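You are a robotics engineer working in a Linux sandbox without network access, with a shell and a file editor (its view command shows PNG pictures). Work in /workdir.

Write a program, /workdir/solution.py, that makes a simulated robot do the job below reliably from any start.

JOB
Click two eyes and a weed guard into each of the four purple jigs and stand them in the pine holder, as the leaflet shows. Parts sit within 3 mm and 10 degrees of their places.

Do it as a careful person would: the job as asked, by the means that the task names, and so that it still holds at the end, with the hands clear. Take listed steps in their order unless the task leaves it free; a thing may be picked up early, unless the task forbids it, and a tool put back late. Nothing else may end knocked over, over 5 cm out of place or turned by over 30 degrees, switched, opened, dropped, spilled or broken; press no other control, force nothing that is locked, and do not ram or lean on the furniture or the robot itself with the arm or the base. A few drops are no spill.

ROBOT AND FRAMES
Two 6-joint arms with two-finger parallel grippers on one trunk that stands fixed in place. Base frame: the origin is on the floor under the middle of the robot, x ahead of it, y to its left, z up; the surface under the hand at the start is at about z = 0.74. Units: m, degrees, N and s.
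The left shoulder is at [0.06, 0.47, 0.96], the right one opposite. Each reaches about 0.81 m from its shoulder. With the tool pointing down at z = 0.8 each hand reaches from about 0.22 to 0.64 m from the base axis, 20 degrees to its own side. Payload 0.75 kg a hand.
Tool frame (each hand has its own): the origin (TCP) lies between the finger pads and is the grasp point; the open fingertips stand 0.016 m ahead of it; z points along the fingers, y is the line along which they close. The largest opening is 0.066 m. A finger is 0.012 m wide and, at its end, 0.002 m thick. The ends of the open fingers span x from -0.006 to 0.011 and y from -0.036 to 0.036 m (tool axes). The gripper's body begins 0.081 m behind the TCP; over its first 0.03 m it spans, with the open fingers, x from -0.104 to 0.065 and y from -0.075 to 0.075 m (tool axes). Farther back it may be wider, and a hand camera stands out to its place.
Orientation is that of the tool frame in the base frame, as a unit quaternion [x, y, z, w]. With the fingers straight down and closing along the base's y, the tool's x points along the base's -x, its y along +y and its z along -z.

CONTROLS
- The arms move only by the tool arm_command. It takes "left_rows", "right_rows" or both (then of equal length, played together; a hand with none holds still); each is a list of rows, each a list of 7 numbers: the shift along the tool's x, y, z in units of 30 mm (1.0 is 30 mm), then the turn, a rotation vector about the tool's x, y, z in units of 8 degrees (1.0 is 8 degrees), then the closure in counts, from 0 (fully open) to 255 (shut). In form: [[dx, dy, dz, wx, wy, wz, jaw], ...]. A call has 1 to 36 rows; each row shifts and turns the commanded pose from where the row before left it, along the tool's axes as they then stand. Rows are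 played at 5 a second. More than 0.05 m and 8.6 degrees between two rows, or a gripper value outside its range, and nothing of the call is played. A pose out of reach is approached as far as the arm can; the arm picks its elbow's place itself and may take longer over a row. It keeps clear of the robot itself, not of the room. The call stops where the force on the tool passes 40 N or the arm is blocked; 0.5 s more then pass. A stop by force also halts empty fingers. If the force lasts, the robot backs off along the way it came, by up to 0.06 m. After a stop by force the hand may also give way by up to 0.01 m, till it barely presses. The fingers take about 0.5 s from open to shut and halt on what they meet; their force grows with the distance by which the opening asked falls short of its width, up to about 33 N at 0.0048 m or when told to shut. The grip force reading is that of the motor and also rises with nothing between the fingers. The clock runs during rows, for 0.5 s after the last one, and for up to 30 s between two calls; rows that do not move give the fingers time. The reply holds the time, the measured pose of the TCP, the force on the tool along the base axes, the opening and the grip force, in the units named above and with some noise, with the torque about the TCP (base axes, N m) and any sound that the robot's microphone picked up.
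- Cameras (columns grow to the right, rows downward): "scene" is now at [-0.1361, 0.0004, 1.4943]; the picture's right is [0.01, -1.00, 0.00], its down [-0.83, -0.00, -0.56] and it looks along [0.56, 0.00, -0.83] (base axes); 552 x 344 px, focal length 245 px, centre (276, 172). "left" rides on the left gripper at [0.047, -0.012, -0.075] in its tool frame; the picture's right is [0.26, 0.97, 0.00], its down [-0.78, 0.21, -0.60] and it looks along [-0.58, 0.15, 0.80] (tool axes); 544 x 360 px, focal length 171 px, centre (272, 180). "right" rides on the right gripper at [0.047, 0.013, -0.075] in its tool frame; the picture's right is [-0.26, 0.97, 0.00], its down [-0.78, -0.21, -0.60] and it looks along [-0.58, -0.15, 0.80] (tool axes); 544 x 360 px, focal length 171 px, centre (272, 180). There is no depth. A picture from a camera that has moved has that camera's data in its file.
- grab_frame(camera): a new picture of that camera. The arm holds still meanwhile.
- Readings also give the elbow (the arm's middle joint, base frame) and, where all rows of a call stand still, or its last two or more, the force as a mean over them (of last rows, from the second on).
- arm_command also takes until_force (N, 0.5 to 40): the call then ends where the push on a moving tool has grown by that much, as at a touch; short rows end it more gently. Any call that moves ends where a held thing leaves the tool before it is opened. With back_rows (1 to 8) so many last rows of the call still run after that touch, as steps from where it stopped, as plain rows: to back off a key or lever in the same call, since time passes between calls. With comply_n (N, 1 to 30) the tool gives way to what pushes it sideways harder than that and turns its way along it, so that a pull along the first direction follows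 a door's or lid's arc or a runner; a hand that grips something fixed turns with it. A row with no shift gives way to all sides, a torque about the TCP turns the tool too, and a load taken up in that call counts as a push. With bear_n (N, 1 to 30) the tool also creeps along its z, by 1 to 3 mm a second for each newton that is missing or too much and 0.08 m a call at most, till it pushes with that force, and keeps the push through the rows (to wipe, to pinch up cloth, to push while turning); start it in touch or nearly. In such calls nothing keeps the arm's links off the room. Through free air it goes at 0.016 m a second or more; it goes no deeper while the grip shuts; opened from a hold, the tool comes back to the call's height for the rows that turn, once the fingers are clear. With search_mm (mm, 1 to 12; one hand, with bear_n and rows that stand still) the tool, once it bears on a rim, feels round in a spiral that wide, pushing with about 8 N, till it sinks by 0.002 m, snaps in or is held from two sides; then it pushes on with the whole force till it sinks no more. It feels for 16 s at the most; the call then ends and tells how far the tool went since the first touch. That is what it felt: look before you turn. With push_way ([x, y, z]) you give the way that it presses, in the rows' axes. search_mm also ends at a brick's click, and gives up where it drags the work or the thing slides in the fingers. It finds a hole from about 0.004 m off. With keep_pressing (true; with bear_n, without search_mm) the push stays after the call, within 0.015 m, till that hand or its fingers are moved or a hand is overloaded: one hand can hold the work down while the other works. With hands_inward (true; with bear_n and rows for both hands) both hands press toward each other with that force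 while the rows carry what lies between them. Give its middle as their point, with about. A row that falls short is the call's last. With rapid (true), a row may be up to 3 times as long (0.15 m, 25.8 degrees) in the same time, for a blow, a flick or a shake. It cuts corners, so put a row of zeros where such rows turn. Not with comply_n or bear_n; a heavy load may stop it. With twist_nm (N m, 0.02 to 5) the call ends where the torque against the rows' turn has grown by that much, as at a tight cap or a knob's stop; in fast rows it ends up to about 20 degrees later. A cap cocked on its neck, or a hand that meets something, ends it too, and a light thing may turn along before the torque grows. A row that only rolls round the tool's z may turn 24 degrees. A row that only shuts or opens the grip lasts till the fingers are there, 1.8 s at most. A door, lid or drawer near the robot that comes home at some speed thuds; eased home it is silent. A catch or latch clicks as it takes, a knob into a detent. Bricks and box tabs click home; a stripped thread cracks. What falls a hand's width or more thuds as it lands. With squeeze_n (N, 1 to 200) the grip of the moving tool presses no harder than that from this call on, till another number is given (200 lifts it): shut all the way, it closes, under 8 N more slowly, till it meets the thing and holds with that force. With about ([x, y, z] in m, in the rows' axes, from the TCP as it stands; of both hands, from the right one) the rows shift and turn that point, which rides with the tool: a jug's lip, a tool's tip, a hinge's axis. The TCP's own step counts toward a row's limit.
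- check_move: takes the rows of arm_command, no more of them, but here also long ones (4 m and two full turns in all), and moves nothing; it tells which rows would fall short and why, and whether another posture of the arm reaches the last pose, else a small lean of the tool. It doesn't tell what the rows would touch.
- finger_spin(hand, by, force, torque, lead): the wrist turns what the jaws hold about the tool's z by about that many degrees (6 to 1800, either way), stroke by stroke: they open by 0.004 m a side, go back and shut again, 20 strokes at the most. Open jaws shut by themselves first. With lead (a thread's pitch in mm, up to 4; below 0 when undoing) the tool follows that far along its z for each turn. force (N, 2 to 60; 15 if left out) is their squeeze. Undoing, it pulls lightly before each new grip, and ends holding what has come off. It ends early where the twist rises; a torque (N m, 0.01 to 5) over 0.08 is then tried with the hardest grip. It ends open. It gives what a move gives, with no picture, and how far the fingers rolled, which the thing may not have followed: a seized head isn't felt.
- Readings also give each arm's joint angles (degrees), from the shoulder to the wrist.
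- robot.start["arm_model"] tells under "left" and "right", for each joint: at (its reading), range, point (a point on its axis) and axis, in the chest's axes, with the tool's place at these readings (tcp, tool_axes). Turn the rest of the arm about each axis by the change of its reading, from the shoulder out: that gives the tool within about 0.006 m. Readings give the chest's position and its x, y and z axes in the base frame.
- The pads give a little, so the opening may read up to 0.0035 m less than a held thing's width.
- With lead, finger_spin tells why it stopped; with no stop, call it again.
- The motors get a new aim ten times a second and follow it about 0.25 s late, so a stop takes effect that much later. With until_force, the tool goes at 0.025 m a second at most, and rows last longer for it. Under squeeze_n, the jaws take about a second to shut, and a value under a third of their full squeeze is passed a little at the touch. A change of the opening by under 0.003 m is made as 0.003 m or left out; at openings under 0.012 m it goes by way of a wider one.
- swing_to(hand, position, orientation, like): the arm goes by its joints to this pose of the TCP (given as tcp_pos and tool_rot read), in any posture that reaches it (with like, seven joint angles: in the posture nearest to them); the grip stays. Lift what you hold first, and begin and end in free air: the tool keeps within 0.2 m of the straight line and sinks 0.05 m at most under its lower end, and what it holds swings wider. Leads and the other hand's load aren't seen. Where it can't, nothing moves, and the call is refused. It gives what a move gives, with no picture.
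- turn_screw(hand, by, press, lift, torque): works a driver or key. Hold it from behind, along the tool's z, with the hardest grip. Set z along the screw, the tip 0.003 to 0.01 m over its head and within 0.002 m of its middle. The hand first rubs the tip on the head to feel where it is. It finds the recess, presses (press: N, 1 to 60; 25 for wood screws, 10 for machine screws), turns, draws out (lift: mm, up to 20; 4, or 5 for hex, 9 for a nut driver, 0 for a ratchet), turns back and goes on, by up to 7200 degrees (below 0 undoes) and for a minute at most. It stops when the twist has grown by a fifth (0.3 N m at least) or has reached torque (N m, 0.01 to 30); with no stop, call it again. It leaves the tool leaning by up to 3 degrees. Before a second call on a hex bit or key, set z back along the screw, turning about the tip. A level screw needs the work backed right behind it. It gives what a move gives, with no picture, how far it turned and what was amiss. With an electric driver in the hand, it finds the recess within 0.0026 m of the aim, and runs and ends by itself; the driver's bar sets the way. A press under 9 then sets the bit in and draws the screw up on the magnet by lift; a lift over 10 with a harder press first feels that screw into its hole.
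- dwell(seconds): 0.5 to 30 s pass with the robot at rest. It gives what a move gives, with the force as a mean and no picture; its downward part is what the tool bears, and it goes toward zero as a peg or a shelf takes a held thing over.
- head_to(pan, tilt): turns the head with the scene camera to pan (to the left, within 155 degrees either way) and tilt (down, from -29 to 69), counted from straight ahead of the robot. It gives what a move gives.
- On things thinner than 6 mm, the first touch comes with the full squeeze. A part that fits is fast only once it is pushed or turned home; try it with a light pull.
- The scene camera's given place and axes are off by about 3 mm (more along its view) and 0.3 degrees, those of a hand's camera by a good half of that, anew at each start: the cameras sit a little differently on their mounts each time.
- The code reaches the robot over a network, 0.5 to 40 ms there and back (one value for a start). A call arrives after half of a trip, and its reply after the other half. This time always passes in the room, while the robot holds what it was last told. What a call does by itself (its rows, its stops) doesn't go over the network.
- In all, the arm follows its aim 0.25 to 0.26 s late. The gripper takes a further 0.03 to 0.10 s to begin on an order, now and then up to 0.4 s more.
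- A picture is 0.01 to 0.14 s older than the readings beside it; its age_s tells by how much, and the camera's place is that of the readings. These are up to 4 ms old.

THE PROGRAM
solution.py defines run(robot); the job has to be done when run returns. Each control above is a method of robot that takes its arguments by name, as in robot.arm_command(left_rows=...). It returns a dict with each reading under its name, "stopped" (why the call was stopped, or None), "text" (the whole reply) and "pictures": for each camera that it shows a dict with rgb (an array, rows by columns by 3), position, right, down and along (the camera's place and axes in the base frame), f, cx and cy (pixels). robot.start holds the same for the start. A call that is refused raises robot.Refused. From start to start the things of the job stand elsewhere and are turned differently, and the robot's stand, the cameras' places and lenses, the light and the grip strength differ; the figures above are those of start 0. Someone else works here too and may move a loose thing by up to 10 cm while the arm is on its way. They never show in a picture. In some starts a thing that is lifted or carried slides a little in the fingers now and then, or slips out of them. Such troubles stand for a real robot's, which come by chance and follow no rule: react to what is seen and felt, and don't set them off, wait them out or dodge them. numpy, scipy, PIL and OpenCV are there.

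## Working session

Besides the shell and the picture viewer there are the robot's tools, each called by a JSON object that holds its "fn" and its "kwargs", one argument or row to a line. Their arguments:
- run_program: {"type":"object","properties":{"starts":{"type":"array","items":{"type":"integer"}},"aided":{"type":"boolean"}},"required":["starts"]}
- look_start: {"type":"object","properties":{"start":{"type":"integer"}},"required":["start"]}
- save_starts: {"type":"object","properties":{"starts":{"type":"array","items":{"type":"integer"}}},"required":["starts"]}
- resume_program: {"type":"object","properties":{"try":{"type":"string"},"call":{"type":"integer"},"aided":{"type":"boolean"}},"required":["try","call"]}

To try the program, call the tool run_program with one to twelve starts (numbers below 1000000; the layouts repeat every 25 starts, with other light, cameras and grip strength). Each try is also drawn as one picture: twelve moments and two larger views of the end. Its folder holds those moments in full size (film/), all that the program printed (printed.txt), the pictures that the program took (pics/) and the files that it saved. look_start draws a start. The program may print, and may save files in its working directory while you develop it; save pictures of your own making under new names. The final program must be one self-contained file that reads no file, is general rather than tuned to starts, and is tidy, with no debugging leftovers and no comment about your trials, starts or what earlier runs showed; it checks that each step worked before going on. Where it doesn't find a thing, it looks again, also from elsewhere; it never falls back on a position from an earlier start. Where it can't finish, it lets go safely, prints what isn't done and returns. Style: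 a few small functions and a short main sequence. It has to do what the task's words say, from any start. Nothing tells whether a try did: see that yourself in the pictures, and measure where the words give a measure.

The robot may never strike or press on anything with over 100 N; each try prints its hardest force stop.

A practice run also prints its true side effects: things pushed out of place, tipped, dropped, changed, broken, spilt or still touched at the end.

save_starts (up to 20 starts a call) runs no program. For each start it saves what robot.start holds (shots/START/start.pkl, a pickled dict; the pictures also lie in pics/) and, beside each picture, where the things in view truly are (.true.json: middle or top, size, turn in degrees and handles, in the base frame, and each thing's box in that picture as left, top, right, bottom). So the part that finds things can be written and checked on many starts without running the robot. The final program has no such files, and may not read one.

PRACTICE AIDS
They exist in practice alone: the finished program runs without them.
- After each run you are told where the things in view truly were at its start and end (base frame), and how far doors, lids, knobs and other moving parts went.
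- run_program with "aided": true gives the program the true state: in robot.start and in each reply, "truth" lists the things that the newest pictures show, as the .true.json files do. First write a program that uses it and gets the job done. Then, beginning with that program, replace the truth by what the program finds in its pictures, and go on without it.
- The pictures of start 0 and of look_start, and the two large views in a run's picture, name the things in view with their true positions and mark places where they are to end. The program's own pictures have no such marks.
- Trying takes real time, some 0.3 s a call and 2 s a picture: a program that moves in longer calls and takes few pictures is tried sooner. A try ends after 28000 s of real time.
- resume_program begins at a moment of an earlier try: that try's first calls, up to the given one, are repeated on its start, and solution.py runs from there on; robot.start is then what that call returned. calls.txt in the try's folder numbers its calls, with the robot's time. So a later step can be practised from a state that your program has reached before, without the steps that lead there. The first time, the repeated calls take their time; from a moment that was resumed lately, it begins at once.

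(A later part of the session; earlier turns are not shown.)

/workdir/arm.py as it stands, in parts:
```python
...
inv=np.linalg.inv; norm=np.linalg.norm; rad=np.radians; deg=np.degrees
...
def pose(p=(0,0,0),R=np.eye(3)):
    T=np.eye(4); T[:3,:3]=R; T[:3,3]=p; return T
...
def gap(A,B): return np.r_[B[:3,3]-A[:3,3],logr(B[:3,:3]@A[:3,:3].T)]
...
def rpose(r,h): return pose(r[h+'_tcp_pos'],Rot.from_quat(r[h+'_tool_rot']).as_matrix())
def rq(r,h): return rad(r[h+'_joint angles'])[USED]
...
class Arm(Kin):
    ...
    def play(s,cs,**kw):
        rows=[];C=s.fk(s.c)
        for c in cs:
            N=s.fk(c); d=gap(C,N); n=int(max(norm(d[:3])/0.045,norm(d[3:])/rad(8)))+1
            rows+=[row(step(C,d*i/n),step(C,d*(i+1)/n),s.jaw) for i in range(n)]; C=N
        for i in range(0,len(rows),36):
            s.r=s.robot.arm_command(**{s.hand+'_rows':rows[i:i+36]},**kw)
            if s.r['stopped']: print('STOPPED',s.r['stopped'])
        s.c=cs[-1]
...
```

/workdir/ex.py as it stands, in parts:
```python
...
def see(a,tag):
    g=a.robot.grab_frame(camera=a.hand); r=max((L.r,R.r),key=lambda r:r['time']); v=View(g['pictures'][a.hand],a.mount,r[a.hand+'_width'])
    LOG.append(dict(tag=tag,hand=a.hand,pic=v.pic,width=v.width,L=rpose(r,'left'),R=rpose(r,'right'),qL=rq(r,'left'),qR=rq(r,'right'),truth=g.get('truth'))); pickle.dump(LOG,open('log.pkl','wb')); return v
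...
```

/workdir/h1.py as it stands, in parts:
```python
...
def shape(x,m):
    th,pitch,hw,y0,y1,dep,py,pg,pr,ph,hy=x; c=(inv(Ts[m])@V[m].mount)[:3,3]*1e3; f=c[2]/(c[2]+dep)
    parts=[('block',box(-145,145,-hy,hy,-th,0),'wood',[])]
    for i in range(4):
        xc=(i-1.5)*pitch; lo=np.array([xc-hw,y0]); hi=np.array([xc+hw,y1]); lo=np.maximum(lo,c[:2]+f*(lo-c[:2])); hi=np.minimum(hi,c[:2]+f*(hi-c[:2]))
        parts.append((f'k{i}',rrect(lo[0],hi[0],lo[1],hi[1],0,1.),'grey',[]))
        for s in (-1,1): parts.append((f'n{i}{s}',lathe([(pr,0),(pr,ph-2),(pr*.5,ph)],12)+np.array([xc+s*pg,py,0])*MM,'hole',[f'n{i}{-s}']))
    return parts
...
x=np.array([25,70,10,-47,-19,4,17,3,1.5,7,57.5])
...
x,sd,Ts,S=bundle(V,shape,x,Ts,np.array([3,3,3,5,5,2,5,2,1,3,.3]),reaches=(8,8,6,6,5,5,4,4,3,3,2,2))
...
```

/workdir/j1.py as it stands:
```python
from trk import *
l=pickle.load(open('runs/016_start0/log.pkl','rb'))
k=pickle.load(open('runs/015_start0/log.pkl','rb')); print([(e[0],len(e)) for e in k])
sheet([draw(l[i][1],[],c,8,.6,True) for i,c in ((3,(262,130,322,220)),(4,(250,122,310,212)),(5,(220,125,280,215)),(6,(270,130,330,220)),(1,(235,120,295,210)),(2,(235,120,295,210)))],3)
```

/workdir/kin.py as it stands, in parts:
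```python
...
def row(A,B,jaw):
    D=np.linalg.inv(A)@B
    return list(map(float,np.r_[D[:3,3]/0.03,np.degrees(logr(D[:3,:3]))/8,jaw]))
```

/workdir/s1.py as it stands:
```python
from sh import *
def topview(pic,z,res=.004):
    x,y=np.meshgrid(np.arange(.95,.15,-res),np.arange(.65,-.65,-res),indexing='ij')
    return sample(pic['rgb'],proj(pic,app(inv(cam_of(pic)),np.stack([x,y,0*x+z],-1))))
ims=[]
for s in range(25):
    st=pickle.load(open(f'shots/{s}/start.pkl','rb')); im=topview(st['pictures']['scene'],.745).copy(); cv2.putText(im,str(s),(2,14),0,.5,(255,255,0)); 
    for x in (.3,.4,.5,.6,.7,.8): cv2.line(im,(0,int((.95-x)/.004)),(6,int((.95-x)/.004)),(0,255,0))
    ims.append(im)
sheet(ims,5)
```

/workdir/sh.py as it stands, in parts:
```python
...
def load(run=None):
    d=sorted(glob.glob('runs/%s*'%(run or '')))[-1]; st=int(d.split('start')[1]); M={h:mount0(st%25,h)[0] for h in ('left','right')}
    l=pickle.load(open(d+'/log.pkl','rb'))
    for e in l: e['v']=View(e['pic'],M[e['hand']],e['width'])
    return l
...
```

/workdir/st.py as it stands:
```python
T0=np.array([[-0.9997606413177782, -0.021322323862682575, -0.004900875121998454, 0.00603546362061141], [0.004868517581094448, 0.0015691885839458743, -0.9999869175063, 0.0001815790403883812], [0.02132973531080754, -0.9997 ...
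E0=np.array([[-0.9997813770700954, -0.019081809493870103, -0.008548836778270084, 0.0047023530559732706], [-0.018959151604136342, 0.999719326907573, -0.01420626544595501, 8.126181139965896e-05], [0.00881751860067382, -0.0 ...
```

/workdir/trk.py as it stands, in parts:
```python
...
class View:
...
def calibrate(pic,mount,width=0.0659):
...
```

```bash
cd /workdir && cat exp1.py; cat runs/021_start0/printed.txt | cut -c1-260 | tail -50; ls runs/021_start0/film
```

```text
def run(robot):
    L,R=setup(robot,0)
    Rj=rv([0,0,rad(-68)])@rv([rad(-90),0,0]); J=pose(np.r_[.408,.306,.7645]-Rj@[.034,0,.0075],Rj)
    L.fly(J@inv(back(JL,.09))); L.grip(.038)
    J,T=servo(L,find_jig,J,[back(JL,d) for d in (.05,.025,.012,0)],tag='jig')
    print(L.grip(0),L.r['left_grip_force'])
    T,q=find_jig(see(L,'held'),T,False); print('held',q,fmt(inv(JL)@T))
    L.move(step(L.T,np.r_[0,0,.13,0,0,0]))
    T,q=find_jig(see(L,'held'),T,False); print('held',q,fmt(inv(JL)@T))
    Mt=pose([.36,0,.94],frame([0,-1,0],[0,0,1])); print([deg(q).round() for q in L.postures(Mt)],deg(L.q).round())
    L.fly(Mt); L.go(Mt)
    T,q=find_jig(see(L,'held'),T,False); print('held',q,fmt(inv(JL)@T))
    Jw=L.T@T
    G0=pose([.0037,0,.06],np.array([[-1,0,0],[0,0,-1],[0,-1,0]]).T)
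    Tr=Jw@inv(back(G0,.03)); print([deg(q).round() for q in R.postures(Tr)],deg(R.q).round())
    R.fly(Tr)
    for ax,an in (((0,0,0),0),((0,0,1),20),((0,0,1),-20),((0,0,1),-40),((1,0,0),20),((1,0,0),-20),((1,0,0),40),((1,0,1),30),((1,0,-1),30),((1,0,-1),45)):
        Tr=Jw@pose(R=rv(rad(an)*np.array(ax)))@inv(G0)
        if not R.postures(Tr): print('no',ax,an); continue
        R.go(Tr,2e-3); T,q=find_jig(see(R,'orbit'),inv(R.T)@Jw); print(ax,an,q,fmt(inv(Jw)@R.T@T),deg(R.q).round())
2 R [-0.51  0.27  3.23] L [ 0.1 -0.   0. ] rel [-1.7 -5.1  0.8] [-0.4 -0.2  0. ] eye [ 0.1 -0.3 -2.8] [ 1.4  0.9 -1.4] F [-5.4, -6.3, 5.0] [0.3, -0.1, -1.6] [] 
3 R [ 0.18 -0.39  6.18] L [ 0.2 -0.4 -0.2] rel [-1.2 -3.5  0.1] [-0.1 -0.2  0.5] eye [ 0.2 -0.5 -2.9] [-0.3  0.1 -2.2] F [-5.9, -6.3, 4.0] [1.0, 0.7, -1.5] [] 
4 R [ 0.16 -0.63  7.96] L [ 0.2 -0.4 -0.2] rel [-1.3 -1.  -0.2] [-0.  -0.2  0.3] eye [-0.2 -0.2 -2.2] [ 1.   1.  -2.5] F [-4.7, -5.5, 3.7] [0.1, -0.1, -1.8] [] 
5 R [0.06 0.49 9.32] L [ 0.29 -1.7  -0.8 ] rel [-1.4 -0.7  0.1] [-0.2 -0.1  0.3] eye [-0.2 -0.3 -2.2] [-0.5  0.  -2.7] F [-5.3, -8.1, 4.3] [-1.0, 2.8, -0.8] [] 
6 R [ 0.37  1.72 10.1 ] L [ 0.09 -3.   -1.61] rel [-1.7  0.7 -0.1] [-0.3 -0.3 -0.5] eye [-0.7 -0.1 -1.1] [ 0.   0.5 -5.3] F [-6.0, -9.6, 3.6] [-0.2, 2.8, -2.3] [] 
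7 R [-0.45  3.21 11.41] L [-0.01 -4.59 -3.01] rel [-1.7 -0.1  0. ] [-1.  -0.3 -0.1] eye [-0.7 -0.1 -1.1] [ 1.3  1.4 -6.6] F [-6.6, -11.0, 4.9] [2.1, 4.3, -2.1] [] 
8 R [-0.76  4.22 13.46] L [-0.12 -5.59 -3.61] rel [-1.5  0.6 -0.1] [-1.5  0.2  0. ] eye [-1.   0.1 -0.2] [ 1.9  0.3 -6.1] F [-7.0, -12.4, 4.9] [2.0, 6.1, -1.3] ['heard: snap'] 
9 R [-0.75  5.38 14.63] L [-0.52 -6.99 -4.52] rel [-1.7  1.3 -0.1] [-1.7  0.2 -0.5] eye [-0.9 -0.3 -0.8] [-1.4  1.5 -7.5] F [-7.7, -14.8, 4.5] [1.4, 7.4, -1.6] [] 
10 R [-1.17  6.81 15.83] L [-0.62 -8.79 -5.92] rel [-1.3 -0.1  0.1] [-2.7  0.3  0.1] eye [-0.7  0.1 -1. ] [ 2.8  0.7 -7.3] F [-7.5, -15.7, 5.9] [4.2, 8.4, -2.7] [] 
11 R [-1.56  7.94 16.99] L [-0.83 -9.88 -6.82] rel [-1.3 -0.1  0.2] [-3.1  0.5 -0.1] eye [-0.8 -0.1 -0.8] [ 0.9  0.7 -7. ] F [-8.5, -17.8, 3.3] [3.2, 9.4, -2.1] [] 
12 R [-1.74  8.94 17.73] L [ -0.83 -11.08  -7.72] rel [-1.4  0.2  0.1] [-2.9  0.4 -0.3] eye [-0.6 -0.4 -1.6] [-1.1  2.1 -7.1] F [-7.7, -19.6, 4.6] [3.6, 11.2, -1.9] [] 
13 R [-1.98  9.28 18.78] L [ -1.13 -11.68  -8.43] rel [-1.6  0.5  0.1] [-3.1  0.6 -0.6] eye [-0.6 -0.2 -1.3] [ 0.5  1.  -7.5] F [-6.9, -20.1, 4.8] [-0.3, 13.8, -2.1] [] 
14 R [-2.22 11.   20.13] L [ -1.53 -13.27  -9.53] rel [-1.4  0.3  0.1] [-2.9  0.6 -0.5] eye [-1.  -0.3 -0.5] [-0.7  1.  -7.3] F [-6.8, -23.8, 3.5] [4.3, 13.2, -2.1] [] 
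15 R [-2.44 12.5  21.64] L [ -1.54 -15.07 -10.93] rel [-1.5  0.4  0.1] [-3.   0.6 -0.7] eye [-1.1 -0.2 -0.4] [-1.1  1.5 -8.2] F [-8.5, -24.7, 3.5] [4.1, 15.0, -2.4] [] 
16 R [-2.67 12.51 22.95] L [ -1.44 -15.67 -11.43] rel [-1.7  1.6  0.1] [-2.6  0.7 -0.5] eye [-1.  -0.2  0. ] [-1.4  0.7 -8. ] F [-7.9, -25.4, 5.1] [4.2, 15.9, -1.4] [] 
17 R [-3.01 14.19 24.59] L [ -1.94 -17.17 -12.94] rel [-1.7  2.4 -0. ] [-2.2  0.6 -0.1] eye [-1.2 -0.   0.3] [ 0.3  1.2 -6.4] F [-8.2, -27.9, 4.7] [3.1, 17.7, -2.2] [] 
18 R [-2.94 14.52 25.14] L [ -2.14 -17.66 -13.34] rel [-1.3  1.   0.1] [-3.   0.7  0.9] eye [-1.1 -0.   0.2] [ 0.1  1.  -6.2] F [-6.8, -26.7, 4.8] [4.0, 17.2, -1.1] [] 
19 R [-3.34 15.53 27.2 ] L [ -2.15 -18.96 -14.24] rel [-1.3  1.3  0.1] [-2.5  0.7  0.8] eye [-1.1  0.   0. ] [ 0.9  1.3 -6.2] F [-8.3, -29.4, 5.1] [4.4, 20.0, -2.6] [] 
20 R [-3.69 17.3  28.85] L [ -2.35 -20.76 -15.35] rel [-1.7  2.5  0.2] [-3.1  0.8  0. ] eye [-1.5 -0.1  0.8] [-2.3  2.4 -6.2] F [-9.1, -30.4, 4.8] [3.4, 23.3, -1.7] [] 
21 R [-3.98 18.34 30.  ] L [ -2.65 -22.06 -16.75] rel [-1.4  1.6  0.2] [-3.2  0.8  0.4] eye [-1.4  0.   0.7] [-1.2  0.9 -5.3] F [-8.2, -33.1, 5.6] [3.9, 24.0, -1.6] [] 
22 R [-4.46 19.31 30.83] L [ -2.86 -22.95 -17.35] rel [-1.2  0.5  0.4] [-3.7  0.8  1.1] eye [-1.  -0.1 -0. ] [-1.6  1.  -4.7] F [-8.8, -34.6, 5.6] [3.2, 24.8, -2.6] [] 
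23 R [-4.81 21.03 32.88] L [ -3.06 -24.85 -18.56] rel [-1.8  1.5  0.3] [-3.7  0.8 -0.8] eye [-0.9  0.  -0.1] [-0.6  0.9 -6.1] F [-8.8, -34.4, 6.0] [4.3, 26.0, -1.2] [] 
24 R [-5.18 21.89 33.8 ] L [ -3.16 -25.65 -19.56] rel [-2.1  2.4  0.3] [-3.3  0.7 -1.9] eye [-1.   0.   0.4] [-0.9  0.2 -5.2] F [-7.7, -35.4, 4.0] [4.0, 27.0, -1.3] [] 
STOPPED stopped in row 3 (right hand): the force on the tool passed its limit at 40 N (the readings are from after the stop); the commanded pose is now the measured one
25 R [-5.74 22.67 34.51] L [ -3.67 -26.84 -20.36] rel [-2.   1.7  0.4] [-3.7  0.8 -2.3] eye [-1.1 -0.1  0.4] [-3.   1.5 -6. ] F [0.6, 0.0, -1.3] [-0.4, 0.4, -0.8] ['stops so far: 1, the hardest at 40 N', 'stopped in row 3 (right hand): the force on the tool pa
time: 117.3
left_tcp_pos: [0.3862, 0.0206, 0.9366]
left_tool_rot: [0.517, -0.486, 0.512, 0.484]
left_ft_force: [-0.4, 0.4, -0.8]
left_mean force: [3.9, 28.19, -1.97]
left_moment: [-0.05, 0.03, -0.04]
left_width: 0.0223
left_grip_force: 32.6
left_joint angles: [38.5, 34.1, 0.0, 108.0, 125.2, 65.5, 30.2]
left_elbow: [0.2302, 0.335, 1.1749]
right_tcp_pos: [0.3786, -0.0284, 0.9245]
right_tool_rot: [0.528, 0.465, 0.559, -0.439]
right_ft_force: [0.6, 0.0, -1.3]
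right_mean force: [-9.26, -38.77, 5.45]
right_moment: [0.13, 0.02, 0.08]
right_width: 0.0115
right_grip_force: 33.0
right_joint angles: [41.0, 33.5, 0.0, 114.6, 137.1, 66.2, 17.8]
right_elbow: [0.2219, -0.329, 1.1769]
right joints allow a turn about the tool's z of: [150.0, -190.0]
chest position: [-0.0, -0.0001, 0.96]
chest axes: [[1.0, 0.0, 0.0], [0.0, 1.0, 0.0], [0.0, 0.0, 1.0]]
head pan, tilt: [0.3, 56.1]
stops so far: 1, the hardest at 40 N
stopped in row 3 (right hand): the force on the tool passed its limit at 40 N (the readings are from after the stop); the commanded pose is now the measured one
00_29s.png
01_34s.png
02_46s.png
03_52s.png
04_65s.png
05_70s.png
06_81s.png
07_87s.png
08_99s.png
09_105s.png
10_117s.png
11_117s.png
```

```bash
cd /workdir && cat > k2.py <<'E'
from arm import *
import glob
np.set_printoptions(linewidth=200,suppress=True,precision=3)
def turn(axis,a):
    a=np.asarray(a,float); R=np.zeros(a.shape+(3,3)); i,j=(axis+1)%3,(axis+2)%3
    R[...,axis,axis]=1; R[...,i,i]=R[...,j,j]=np.cos(a); R[...,j,i]=np.sin(a); R[...,i,j]=-np.sin(a); return R
TOOL=np.array([[0,0,1],[0,1,0],[-1,0,0.]])
def fk(q,side):
    q=q*([-1,1,1,-1,1,-1] if side>0 else 1)
    A=turn(2,q[0]); el=np.array([.06,.47*side,.96])+A@turn(1,q[1])@[.06,0,.3]
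    B=A@turn(1,q[1]+q[2]-np.pi/2); w=el+B@[.3,0,0]
    R=B@turn(0,q[3])@turn(1,q[4])@turn(0,q[5])@TOOL
    return pose(w+.2*R[:,2],R)
E=[]
for s in range(25):
    st=pickle.load(open(f'shots/{s}/start.pkl','rb'))
    for h,sd in (('left',1),('right',-1)): E.append(gap(fk(rq(st,h),sd),rpose(st,h)))
E=np.array(E); print(E.mean(0)*1e3,E.std(0)*1e3)
E=[]
for e in pickle.load(open('runs/019_start0/log.pkl','rb'))+pickle.load(open('runs/020_start0/log.pkl','rb')):
    E.append(gap(fk(e['qL'],1),e['L'])); E.append(gap(fk(e['qR'],-1),e['R']))
E=np.array(E); print(E.mean(0)*1e3,E.std(0)*1e3)
print(st.keys()); print(st['text'][-900:]); print({k:v for k,v in st['pictures']['left'].items() if k!='rgb'})
E
python k2.py
```

```text
[-0.235  0.019  0.362 -0.204 -0.975 -0.207] [0.242 0.383 0.287 1.061 1.13  1.1  ]
[-0.342 -0.021  0.279 -0.329  0.467 -0.002] [0.18  0.351 0.262 0.818 1.484 1.186]
dict_keys(['stopped', 'text', 'time', 'left_tcp_pos', 'left_tool_rot', 'left_ft_force', 'left_moment', 'left_width', 'left_grip_force', 'left_joint angles', 'left_elbow', 'right_tcp_pos', 'right_tool_rot', 'right_ft_force', 'right_moment', 'right_width', 'right_grip_force', 'right_joint angles', 'right_elbow', 'chest position', 'chest axes', 'head pan, tilt', 'pictures', 'arm_model'])
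time: 0.0
left_tcp_pos: [0.2796, 0.0785, 1.0521]
left_tool_rot: [0.0, 1.0, 0.006, -0.003]
left_ft_force: [0.6, 0.0, -0.3]
left_moment: [0.06, 0.03, -0.03]
left_width: 0.066
left_grip_force: 0.1
left_joint angles: [60.7, 18.7, 0.0, 66.1, 0.0, 95.9, 60.7]
left_elbow: [0.1351, 0.3371, 1.2251]
right_tcp_pos: [0.3473, -0.2339, 1.08]
right_tool_rot: [0.0, 1.0, -0.004, -0.004]
right_ft_force: [-0.2, -0.3, -0.2]
right_moment: [0.02, -0.05, 0.05]
right_width: 0.066
right_grip_force: 0.0
right_joint angles: [39.4, 3.0, 0.0, 82.5, 0.0, 95.2, 39.4]
right_elbow: [0.1181, -0.4219, 1.256]
chest position: [0.0, 0.0001, 0.96]
chest axes: [[1.0, 0.0, 0.0], [0.0, 1.0, 0.0], [0.0, 0.0, 1.0]]
head pan, tilt: [5.8, 51.1]
{'position': array([0.233, 0.065, 1.128]), 'right': array([-0.257,  0.966,  0.012]), 'down': array([0.778, 0.2  , 0.596]), 'along': array([ 0.573,  0.163, -0.803]), 'f': 171.4, 'cx': 272.0, 'cy': 180.0, 'age_s': 0.097}
```

```bash
cd /workdir && python -c "
import cv2,glob,numpy as np
fs=sorted(glob.glob('runs/019_start0/pics/*right.png')); print(fs)
ims=[(255*(cv2.imread(f)/255.)**.6).astype(np.uint8) for f in fs[1:10]]
cv2.imwrite('pics/a.png',np.vstack([np.hstack(ims[i:i+3]) for i in range(0,9,3)]))
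"; ls runs/020_start0/film
```

```text
['runs/019_start0/pics/000_right.png', 'runs/019_start0/pics/037_right.png', 'runs/019_start0/pics/039_right.png', 'runs/019_start0/pics/042_right.png', 'runs/019_start0/pics/044_right.png', 'runs/019_start0/pics/048_right.png', 'runs/019_start0/pics/050_right.png', 'runs/019_start0/pics/056_right.png', 'runs/019_start0/pics/062_right.png', 'runs/019_start0/pics/068_right.png']
00_0s.png
01_5s.png
02_16s.png
03_22s.png
04_28s.png
05_34s.png
06_46s.png
07_52s.png
08_59s.png
09_65s.png
10_76s.png
11_80s.png
```

View /workdir/pics/a.png

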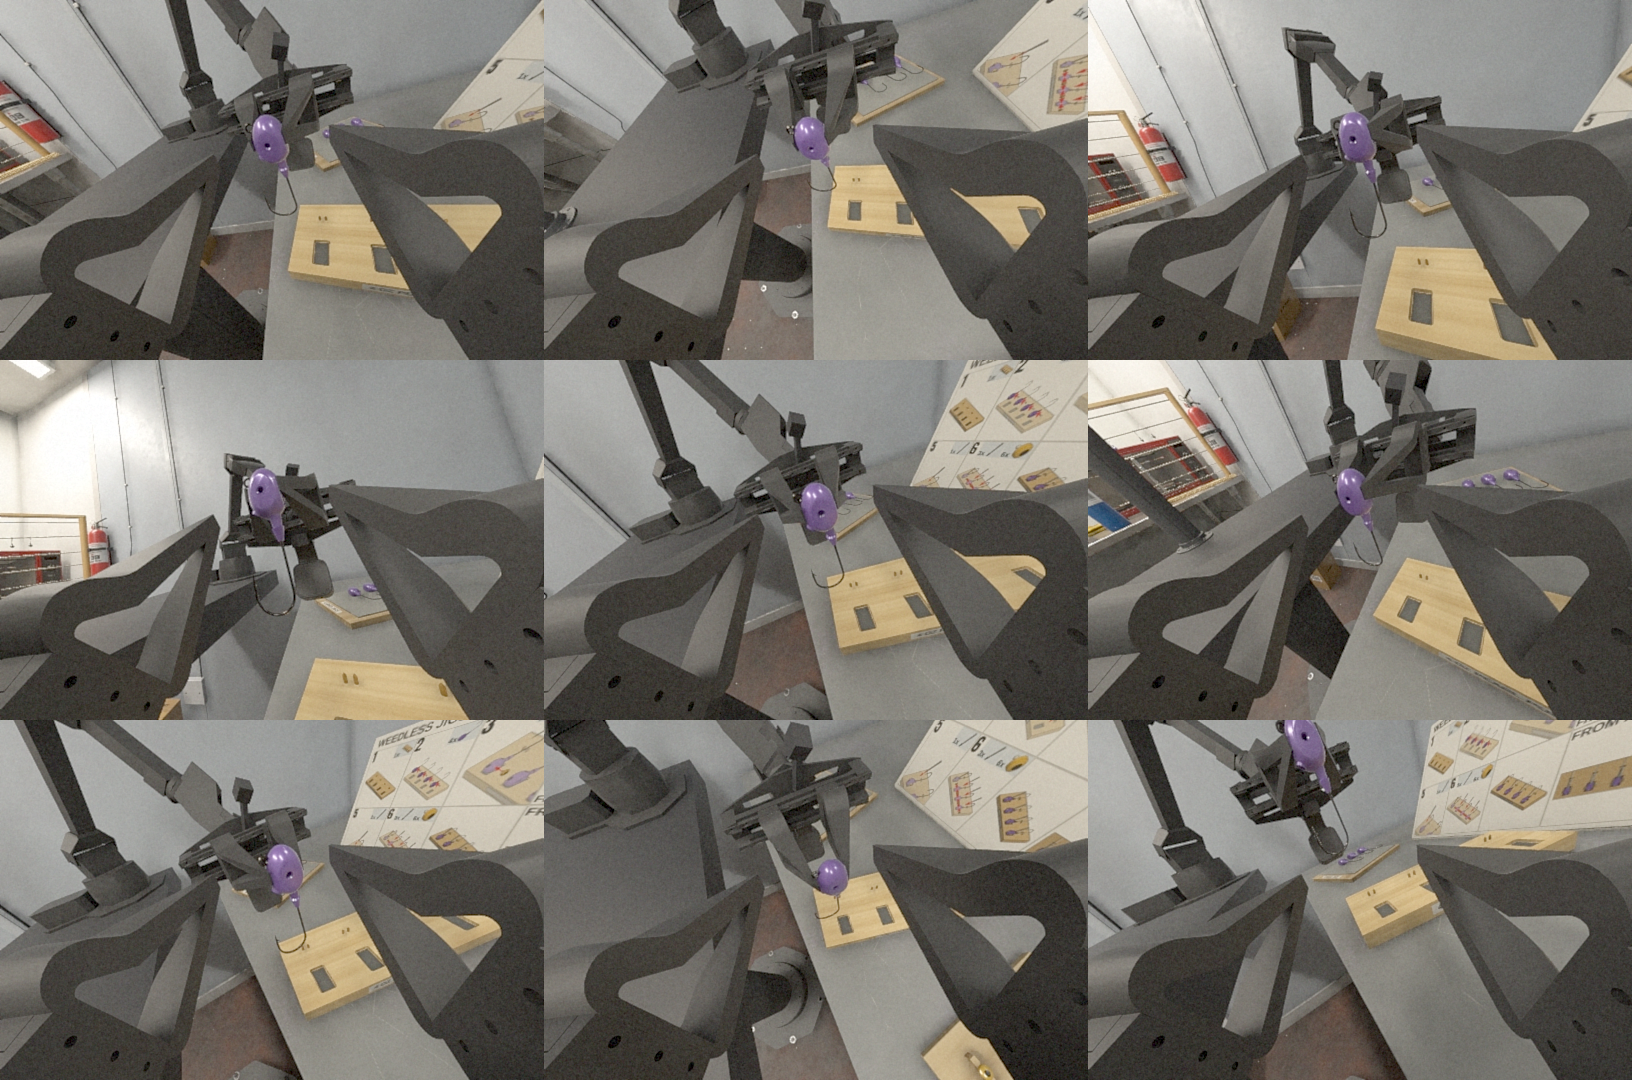

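View /workdir/runs/020_start0/film/11_117s.png

```text
The path /workdir/runs/020_start0/film/11_117s.png does not exist. Please provide a valid path.
```

```bash
mkdir -p /workdir/src /workdir/old && cd /workdir && mv an1.py an2.py b1.py b2.py f1.py f2.py f3.py j1.py j2.py j3.py kin.py lay.py exp*.py fric.pkl jig1.pkl jig2.pkl t1.pkl st.py k2.py h1.py s1.py old/ && cat > src/a_geo.py <<'E'
"""Clicks two eyes and a weed guard into each of four jigs and stands them in the holder.

The left hand holds a jig in the air while the right hand presses the parts in. The arms are
soft and read their pose only roughly, so every approach is steered by the hand's own camera.
Poses are 4x4 matrices in metres; shapes and grips are written in millimetres.
"""
from collections import namedtuple

import cv2
import numpy as np
from numpy.linalg import inv, norm, solve
from scipy.spatial.distance import cdist
from scipy.spatial.transform import Rotation

MM = 1e-3
X, Y, Z = np.eye(3)
rad = np.radians


class Trouble(Exception):
    """A step did not work."""


# ---------------------------------------------------------------- geometry

def unit(v):
    return v / (norm(v, axis=-1, keepdims=True) + 1e-12)


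def turn(axis, angle):
    """Rotation matrices about an axis, for one angle or an array of them."""
    return Rotation.from_rotvec(np.multiply.outer(angle, axis)).as_matrix()


def pose(place=(0, 0, 0), axes=np.eye(3)):
    place = np.asarray(place, float)
    T = np.zeros(np.broadcast_shapes(place.shape[:-1], axes.shape[:-2]) + (4, 4))
    T[..., :3, :3], T[..., :3, 3], T[..., 3, 3] = axes, place, 1
    return T


def shift(x=0, y=0, z=0):
    return pose(np.array([x, y, z]) * MM)


def spin(axis, degrees):
    return pose(axes=turn(axis, rad(degrees)))


def facing(z, x):
    """The orientation with this z axis whose x axis is as near as possible to x."""
    z = unit(z)
    y = unit(np.cross(z, x))
    return pose(axes=np.stack([np.cross(y, z), y, z], -1))


def apply(T, points):
    return points @ np.swapaxes(T[..., :3, :3], -1, -2) + T[..., None, :3, 3]


def gap(A, B):
    """Shift and rotation vector that lead from pose A to pose B."""
    twist = Rotation.from_matrix(B[..., :3, :3] @ A[:3, :3].T).as_rotvec()
    return np.concatenate([B[..., :3, 3] - A[:3, 3], twist], -1)


def step(A, d):
    return pose(A[:3, 3] + d[..., :3], Rotation.from_rotvec(d[..., 3:]).as_matrix() @ A[:3, :3])


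def line(A, B, metres, degrees):
    """Evenly spaced poses from A (left out) to B, no farther apart than given."""
    d = gap(A, B)
    count = int(max(norm(d[:3]) / metres, norm(d[3:]) / rad(degrees))) + 1
    return step(A, np.outer(np.arange(1, count + 1) / count, d))


def off(A, B):
    """How far two poses are apart, in millimetres and degrees."""
    d = gap(A, B)
    return norm(d[:3]) / MM, np.degrees(norm(d[3:]))


def balls(T, table):
    """Rows of x, y, z and radius in millimetres, placed at T, in metres."""
    centres = apply(T, table[:, :3] * MM)
    radii = np.broadcast_to(table[:, 3:] * MM, centres.shape[:-1] + (1,))
    return np.concatenate([centres, radii], -1)


def distance(a, b):
    """The least gap between two sets of balls."""
    a, b = a.reshape(-1, 4), b.reshape(-1, 4)
    return (cdist(a[:, :3], b[:, :3]) - a[:, 3:] - b[:, 3]).min(initial=1.0)


E
cat > src/b_arm.py <<'E'
# ---------------------------------------------------------------- arms

UPPER_ARM, FOREARM, HAND = np.array([0.05955, 0, 0.3]), 0.3, 0.1997
FLANGE = np.array([[0, 0, 1], [0, 1, 0], [-1, 0, 0]])
HARD_LIMITS = rad([[-120, -100, 12, -174, 5, -174], [120, 69, 175, 174, 120, 174]])
EASY_LIMITS = rad([[-100, -60, 28, -160, 18, -160], [100, 66, 160, 160, 104, 160]])
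REST = rad([0, -5, 100, 0, 75, 0])
GRIPPER = np.array([[x, y, -99, 19] for x in (-12, 10) for y in (-60, -30, 0, 30, 60)]
                   + [[-82, 0, -105, 31], [-48, 0, -115, 25], [50, 0, -90, 21],
                      [0, 0, -135, 38], [0, 0, -170, 33], [0, 0, -205, 40]])
FINGER_BALLS = np.array([[3, 2, 9, 6], [2, 6, -8, 12], [0, 14, -30, 19], [0, 18, -60, 24]])
READING_NOISE = np.diag(np.repeat([2e-4, rad(0.2)], 3) ** 2)
FRICTION_NOISE = np.diag(np.tile(rad([0.03, 0.2, 0.1, 0.05, 0.05, 0.05]), 2) ** 2)
STOP_NOISE = np.diag(rad([0.08, 0.1, 0.1, 0.15, 0.15, 0.15]) ** 2)


def hand_balls(opening):
    finger = FINGER_BALLS + [0, opening / 2, 0, 0]
    return np.vstack([GRIPPER, finger, finger * [1, -1, 1, 1]])


def strain(q):
    """A cost that grows toward the joints' limits and is infinite beyond them."""
    room = np.minimum(q - EASY_LIMITS[0], EASY_LIMITS[1] - q)
    return np.where((room > 0).all(-1), np.exp(-np.abs(room) / rad(18)).sum(-1), np.inf)


class Arm:
    """One arm: its kinematics, and moves that make up for sag and joint friction.

    A Kalman filter follows the joints and, for each joint and direction, the further lead
    that the command needs over them.
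    """

    def __init__(self, rig, name):
        self.rig, self.name = rig, name
        self.shoulder = np.array([0.06, 0.47 if name == "left" else -0.47, 0.96])
        self.jaw = 255.0 if rig.readings[name + "_grip_force"] > 5 else 0.0
        self.load = None
        self.mount = calibrate(rig.readings["pictures"][name], self.measured, self.opening)
        self.reset()

    def reset(self):
        self.q = self.joints(self.measured)
        self.aim, self.lead = self.q, np.zeros((2, 6))
        self.spread = np.eye(18) * 1e-3 ** 2
        self.spread[6:, 6:] = FRICTION_NOISE

    @property
    def measured(self):
        read = self.rig.readings
        return pose(read[self.name + "_tcp_pos"],
                    Rotation.from_quat(read[self.name + "_tool_rot"]).as_matrix())

    @property
    def opening(self):
        return self.rig.readings[self.name + "_width"] / MM

    @property
    def tool(self):
        return self.links(self.q)[2]

    def links(self, q):
        """Elbow, wrist and tool pose at joint angles q."""
        q = np.moveaxis(q, -1, 0)
        elbow = self.shoulder + turn(Z, q[0]) @ turn(Y, q[1]) @ UPPER_ARM
        forearm = turn(Z, q[0]) @ turn(Y, q[1] + q[2] - np.pi / 2)
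        wrist = elbow + FOREARM * forearm[..., 0]
        axes = forearm @ turn(X, q[3]) @ turn(Y, q[4]) @ turn(X, q[5]) @ FLANGE
        return elbow, wrist, pose(wrist + HAND * axes[..., 2], axes)

    def joints(self, T):
        """Joint angles for tool poses; the elbow comes out straight where they are too far."""
        w = T[..., :3, 3] - HAND * T[..., :3, 2] - self.shoulder
        upper, bend = norm(UPPER_ARM), np.arctan2(UPPER_ARM[0], UPPER_ARM[2])
        span = np.clip(norm(w, axis=-1), 0.05, upper + FOREARM - 1e-9)
        rise = np.arccos((upper ** 2 + span ** 2 - FOREARM ** 2) / (2 * upper * span))
        fold = np.arccos((span ** 2 - upper ** 2 - FOREARM ** 2) / (2 * upper * FOREARM))
        yaw = np.arctan2(w[..., 1], w[..., 0])
        lean = np.arctan2(norm(w[..., :2], axis=-1), w[..., 2]) - rise
        M = turn(Y, np.pi / 2 - lean - fold) @ turn(Z, -yaw) @ T[..., :3, :3] @ FLANGE.T
        return np.stack([yaw, lean - bend, fold + bend, np.arctan2(M[..., 1, 0], -M[..., 2, 0]),
                         np.arccos(np.clip(M[..., 0, 0], -1, 1)),
                         np.arctan2(M[..., 0, 1], M[..., 0, 2])], -1)

    def jacobian(self, q):
        return gap(self.links(q)[2], self.links(q + 1e-6 * np.eye(6))[2]).T / 1e-6

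    def body(self, q, load):
        """Balls that enclose the arm, and what it carries, at joint angles q."""
        elbow, wrist, tool = self.links(q)
        along = np.linspace(0.1, 0.9, 5)[:, None]
        limbs = np.concatenate([self.shoulder + along * (elbow - self.shoulder)[..., None, :],
                                elbow[..., None, :] + along * (wrist - elbow)[..., None, :]], -2)
        pieces = [np.insert(limbs, 3, 0.04, -1), balls(tool, hand_balls(self.opening))]
        return np.concatenate(pieces + ([balls(tool @ load.pose, load.balls)] if load else []), -2)

    def sag(self, q):
        """How far the command must lie above the joints, and how far ahead to move them."""
        axes, J = self.links(q)[2][:3, :3], self.jacobian(q)
        at_wrist = J[2] - HAND * np.cross(J[3:].T, axes[:, 2])[:, 2]
        sag = (J[2] * [0, 0.65, 0.75, 2.14, 1, 0] + at_wrist * [0, 2, 0.31, 0, 0, 0]
               - np.cross(J[3:].T, axes[:, 0])[:, 2] * [0, 0, 0, 0.06, 0.16, 0.09])
        sag[1] -= 0.27 * np.sin(q[1] + 0.19)
        return rad(sag), rad([0.16, 0.45 + 1.5 * abs(at_wrist[1]), 0.39, 0.13, 0.23, 0.14])

    def observe(self, looseness=0.0):
        self.spread[:6, :6] += looseness ** 2 * np.eye(6)
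        H = np.hstack([self.jacobian(self.q), np.zeros((6, 12))])
        gain = self.spread @ H.T @ inv(H @ self.spread @ H.T + READING_NOISE)
        change = gain @ gap(self.tool, self.measured)
        self.q, self.lead = self.q + change[:6], self.lead + change[6:].reshape(2, 6)
        self.spread -= gain @ H @ self.spread

    def play(self, aims):
        rows, last = [], self.links(self.aim)[2]
        for aim in self.links(np.array(aims))[2]:
            for T in line(last, aim, 0.045, 8):
                d = gap(pose(), inv(last) @ T)
                rows.append([*(d[:3] / 0.03).tolist(), *(d[3:] / rad(8)).tolist(), self.jaw])
                last = T
        for first in range(0, len(rows), 36):
            reply = self.rig.call("arm_command", **{self.name + "_rows": rows[first:first + 36]})
            if reply["stopped"]:
                self.reset()
                raise Trouble(f"the {self.name} arm was stopped: {reply['stopped']}")
        self.aim = aims[-1]

    def follow(self, path, pressing=False):
        """Go through joint angles. While pressing, q stays the intended posture."""
        aims, way = [], np.zeros(6)
        for before, q in zip([self.q, *path], path):
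            way = np.where(np.abs(q - before) > rad(0.015), np.sign(q - before), way)
            sag, friction = self.sag(q)
            slack = q + sag + self.lead.mean(0)
            aims.append(slack + way * (friction + (self.lead[0] - self.lead[1]) / 2))
        self.play(aims + [aims[-1]] * 2 + ([] if pressing else [slack]))
        self.spread[6:, 6:] += FRICTION_NOISE * min(1, 0.02 + np.abs(q - self.q).max())
        self.q, F = q, np.eye(18)
        for j in np.flatnonzero(way):
            F[j, j], F[j, j + (6 if way[j] > 0 else 12)] = 0, -1
        self.spread = F @ self.spread @ F.T
        self.spread[:6, :6] += STOP_NOISE
        if not pressing:
            self.observe()

    def move(self, T, pace=20, pressing=False):
        """Go straight to a tool pose, at pace millimetres a row."""
        path = self.joints(line(self.tool, T, pace * MM, 6))
        jumps = np.abs(np.diff(np.vstack([self.q, path]), axis=0)).max() > 1
        if jumps or (path < HARD_LIMITS[0]).any() or (path > HARD_LIMITS[1]).any():
            raise Trouble(f"the {self.name} arm cannot reach that far")
        self.follow(path, pressing)

    def settle(self, T, within, tries=3):
        for _ in range(tries):
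            self.move(T)
            if off(self.tool, T)[0] < within:
                break

    def grip(self, opening):
        self.jaw = float(np.clip(255 * (1 - opening / 66), 0, 255))
        self.play([self.aim] * 4)

    def look(self):
        picture = self.rig.call("grab_frame", camera=self.name)["pictures"][self.name]
        return View(picture, self.mount, fingers(self.opening))


E
python -c "import scipy; print(scipy.__version__)
from scipy.spatial.transform import Rotation as R
import numpy as np
print(R.from_rotvec(np.zeros((4,5,3))).as_matrix().shape)"; grep -n -i "swing\|commanded" runs/021_start0/printed.txt | head -3
```

```text
1.16.1
27:STOPPED stopped in row 3 (right hand): the force on the tool passed its limit at 40 N (the readings are from after the stop); the commanded pose is now the measured one
28:25 R [-5.74 22.67 34.51] L [ -3.67 -26.84 -20.36] rel [-2.   1.7  0.4] [-3.7  0.8 -2.3] eye [-1.1 -0.1  0.4] [-3.   1.5 -6. ] F [0.6, 0.0, -1.3] [-0.4, 0.4, -0.8] ['stops so far: 1, the hardest at 40 N', 'stopped in row 3 (right hand): the force on the tool passed its limit at 40 N (the readings are from after the stop); the commanded pose is now the measured one'] stopped in row 3 (right hand): the force on the tool passed its limit at 40 N (the readings are from after the stop); the commanded pose is now the measured one
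53:stopped in row 3 (right hand): the force on the tool passed its limit at 40 N (the readings are from after the stop); the commanded pose is now the measured oneTraceback (most recent call last):
  File "<string>", line 4, in <module>
    print(R.from_rotvec(np.zeros((4,5,3))).as_matrix().shape)
          ~~~~~~~~~~~~~^^^^^^^^^^^^^^^^^^^
  File "scipy/spatial/transform/_rotation.pyx", line 1280, in scipy.spatial.transform._rotation.Rotation.from_rotvec
ValueError: Expected `rot_vec` to have shape (3,) or (N, 3), got (4, 5, 3)
```

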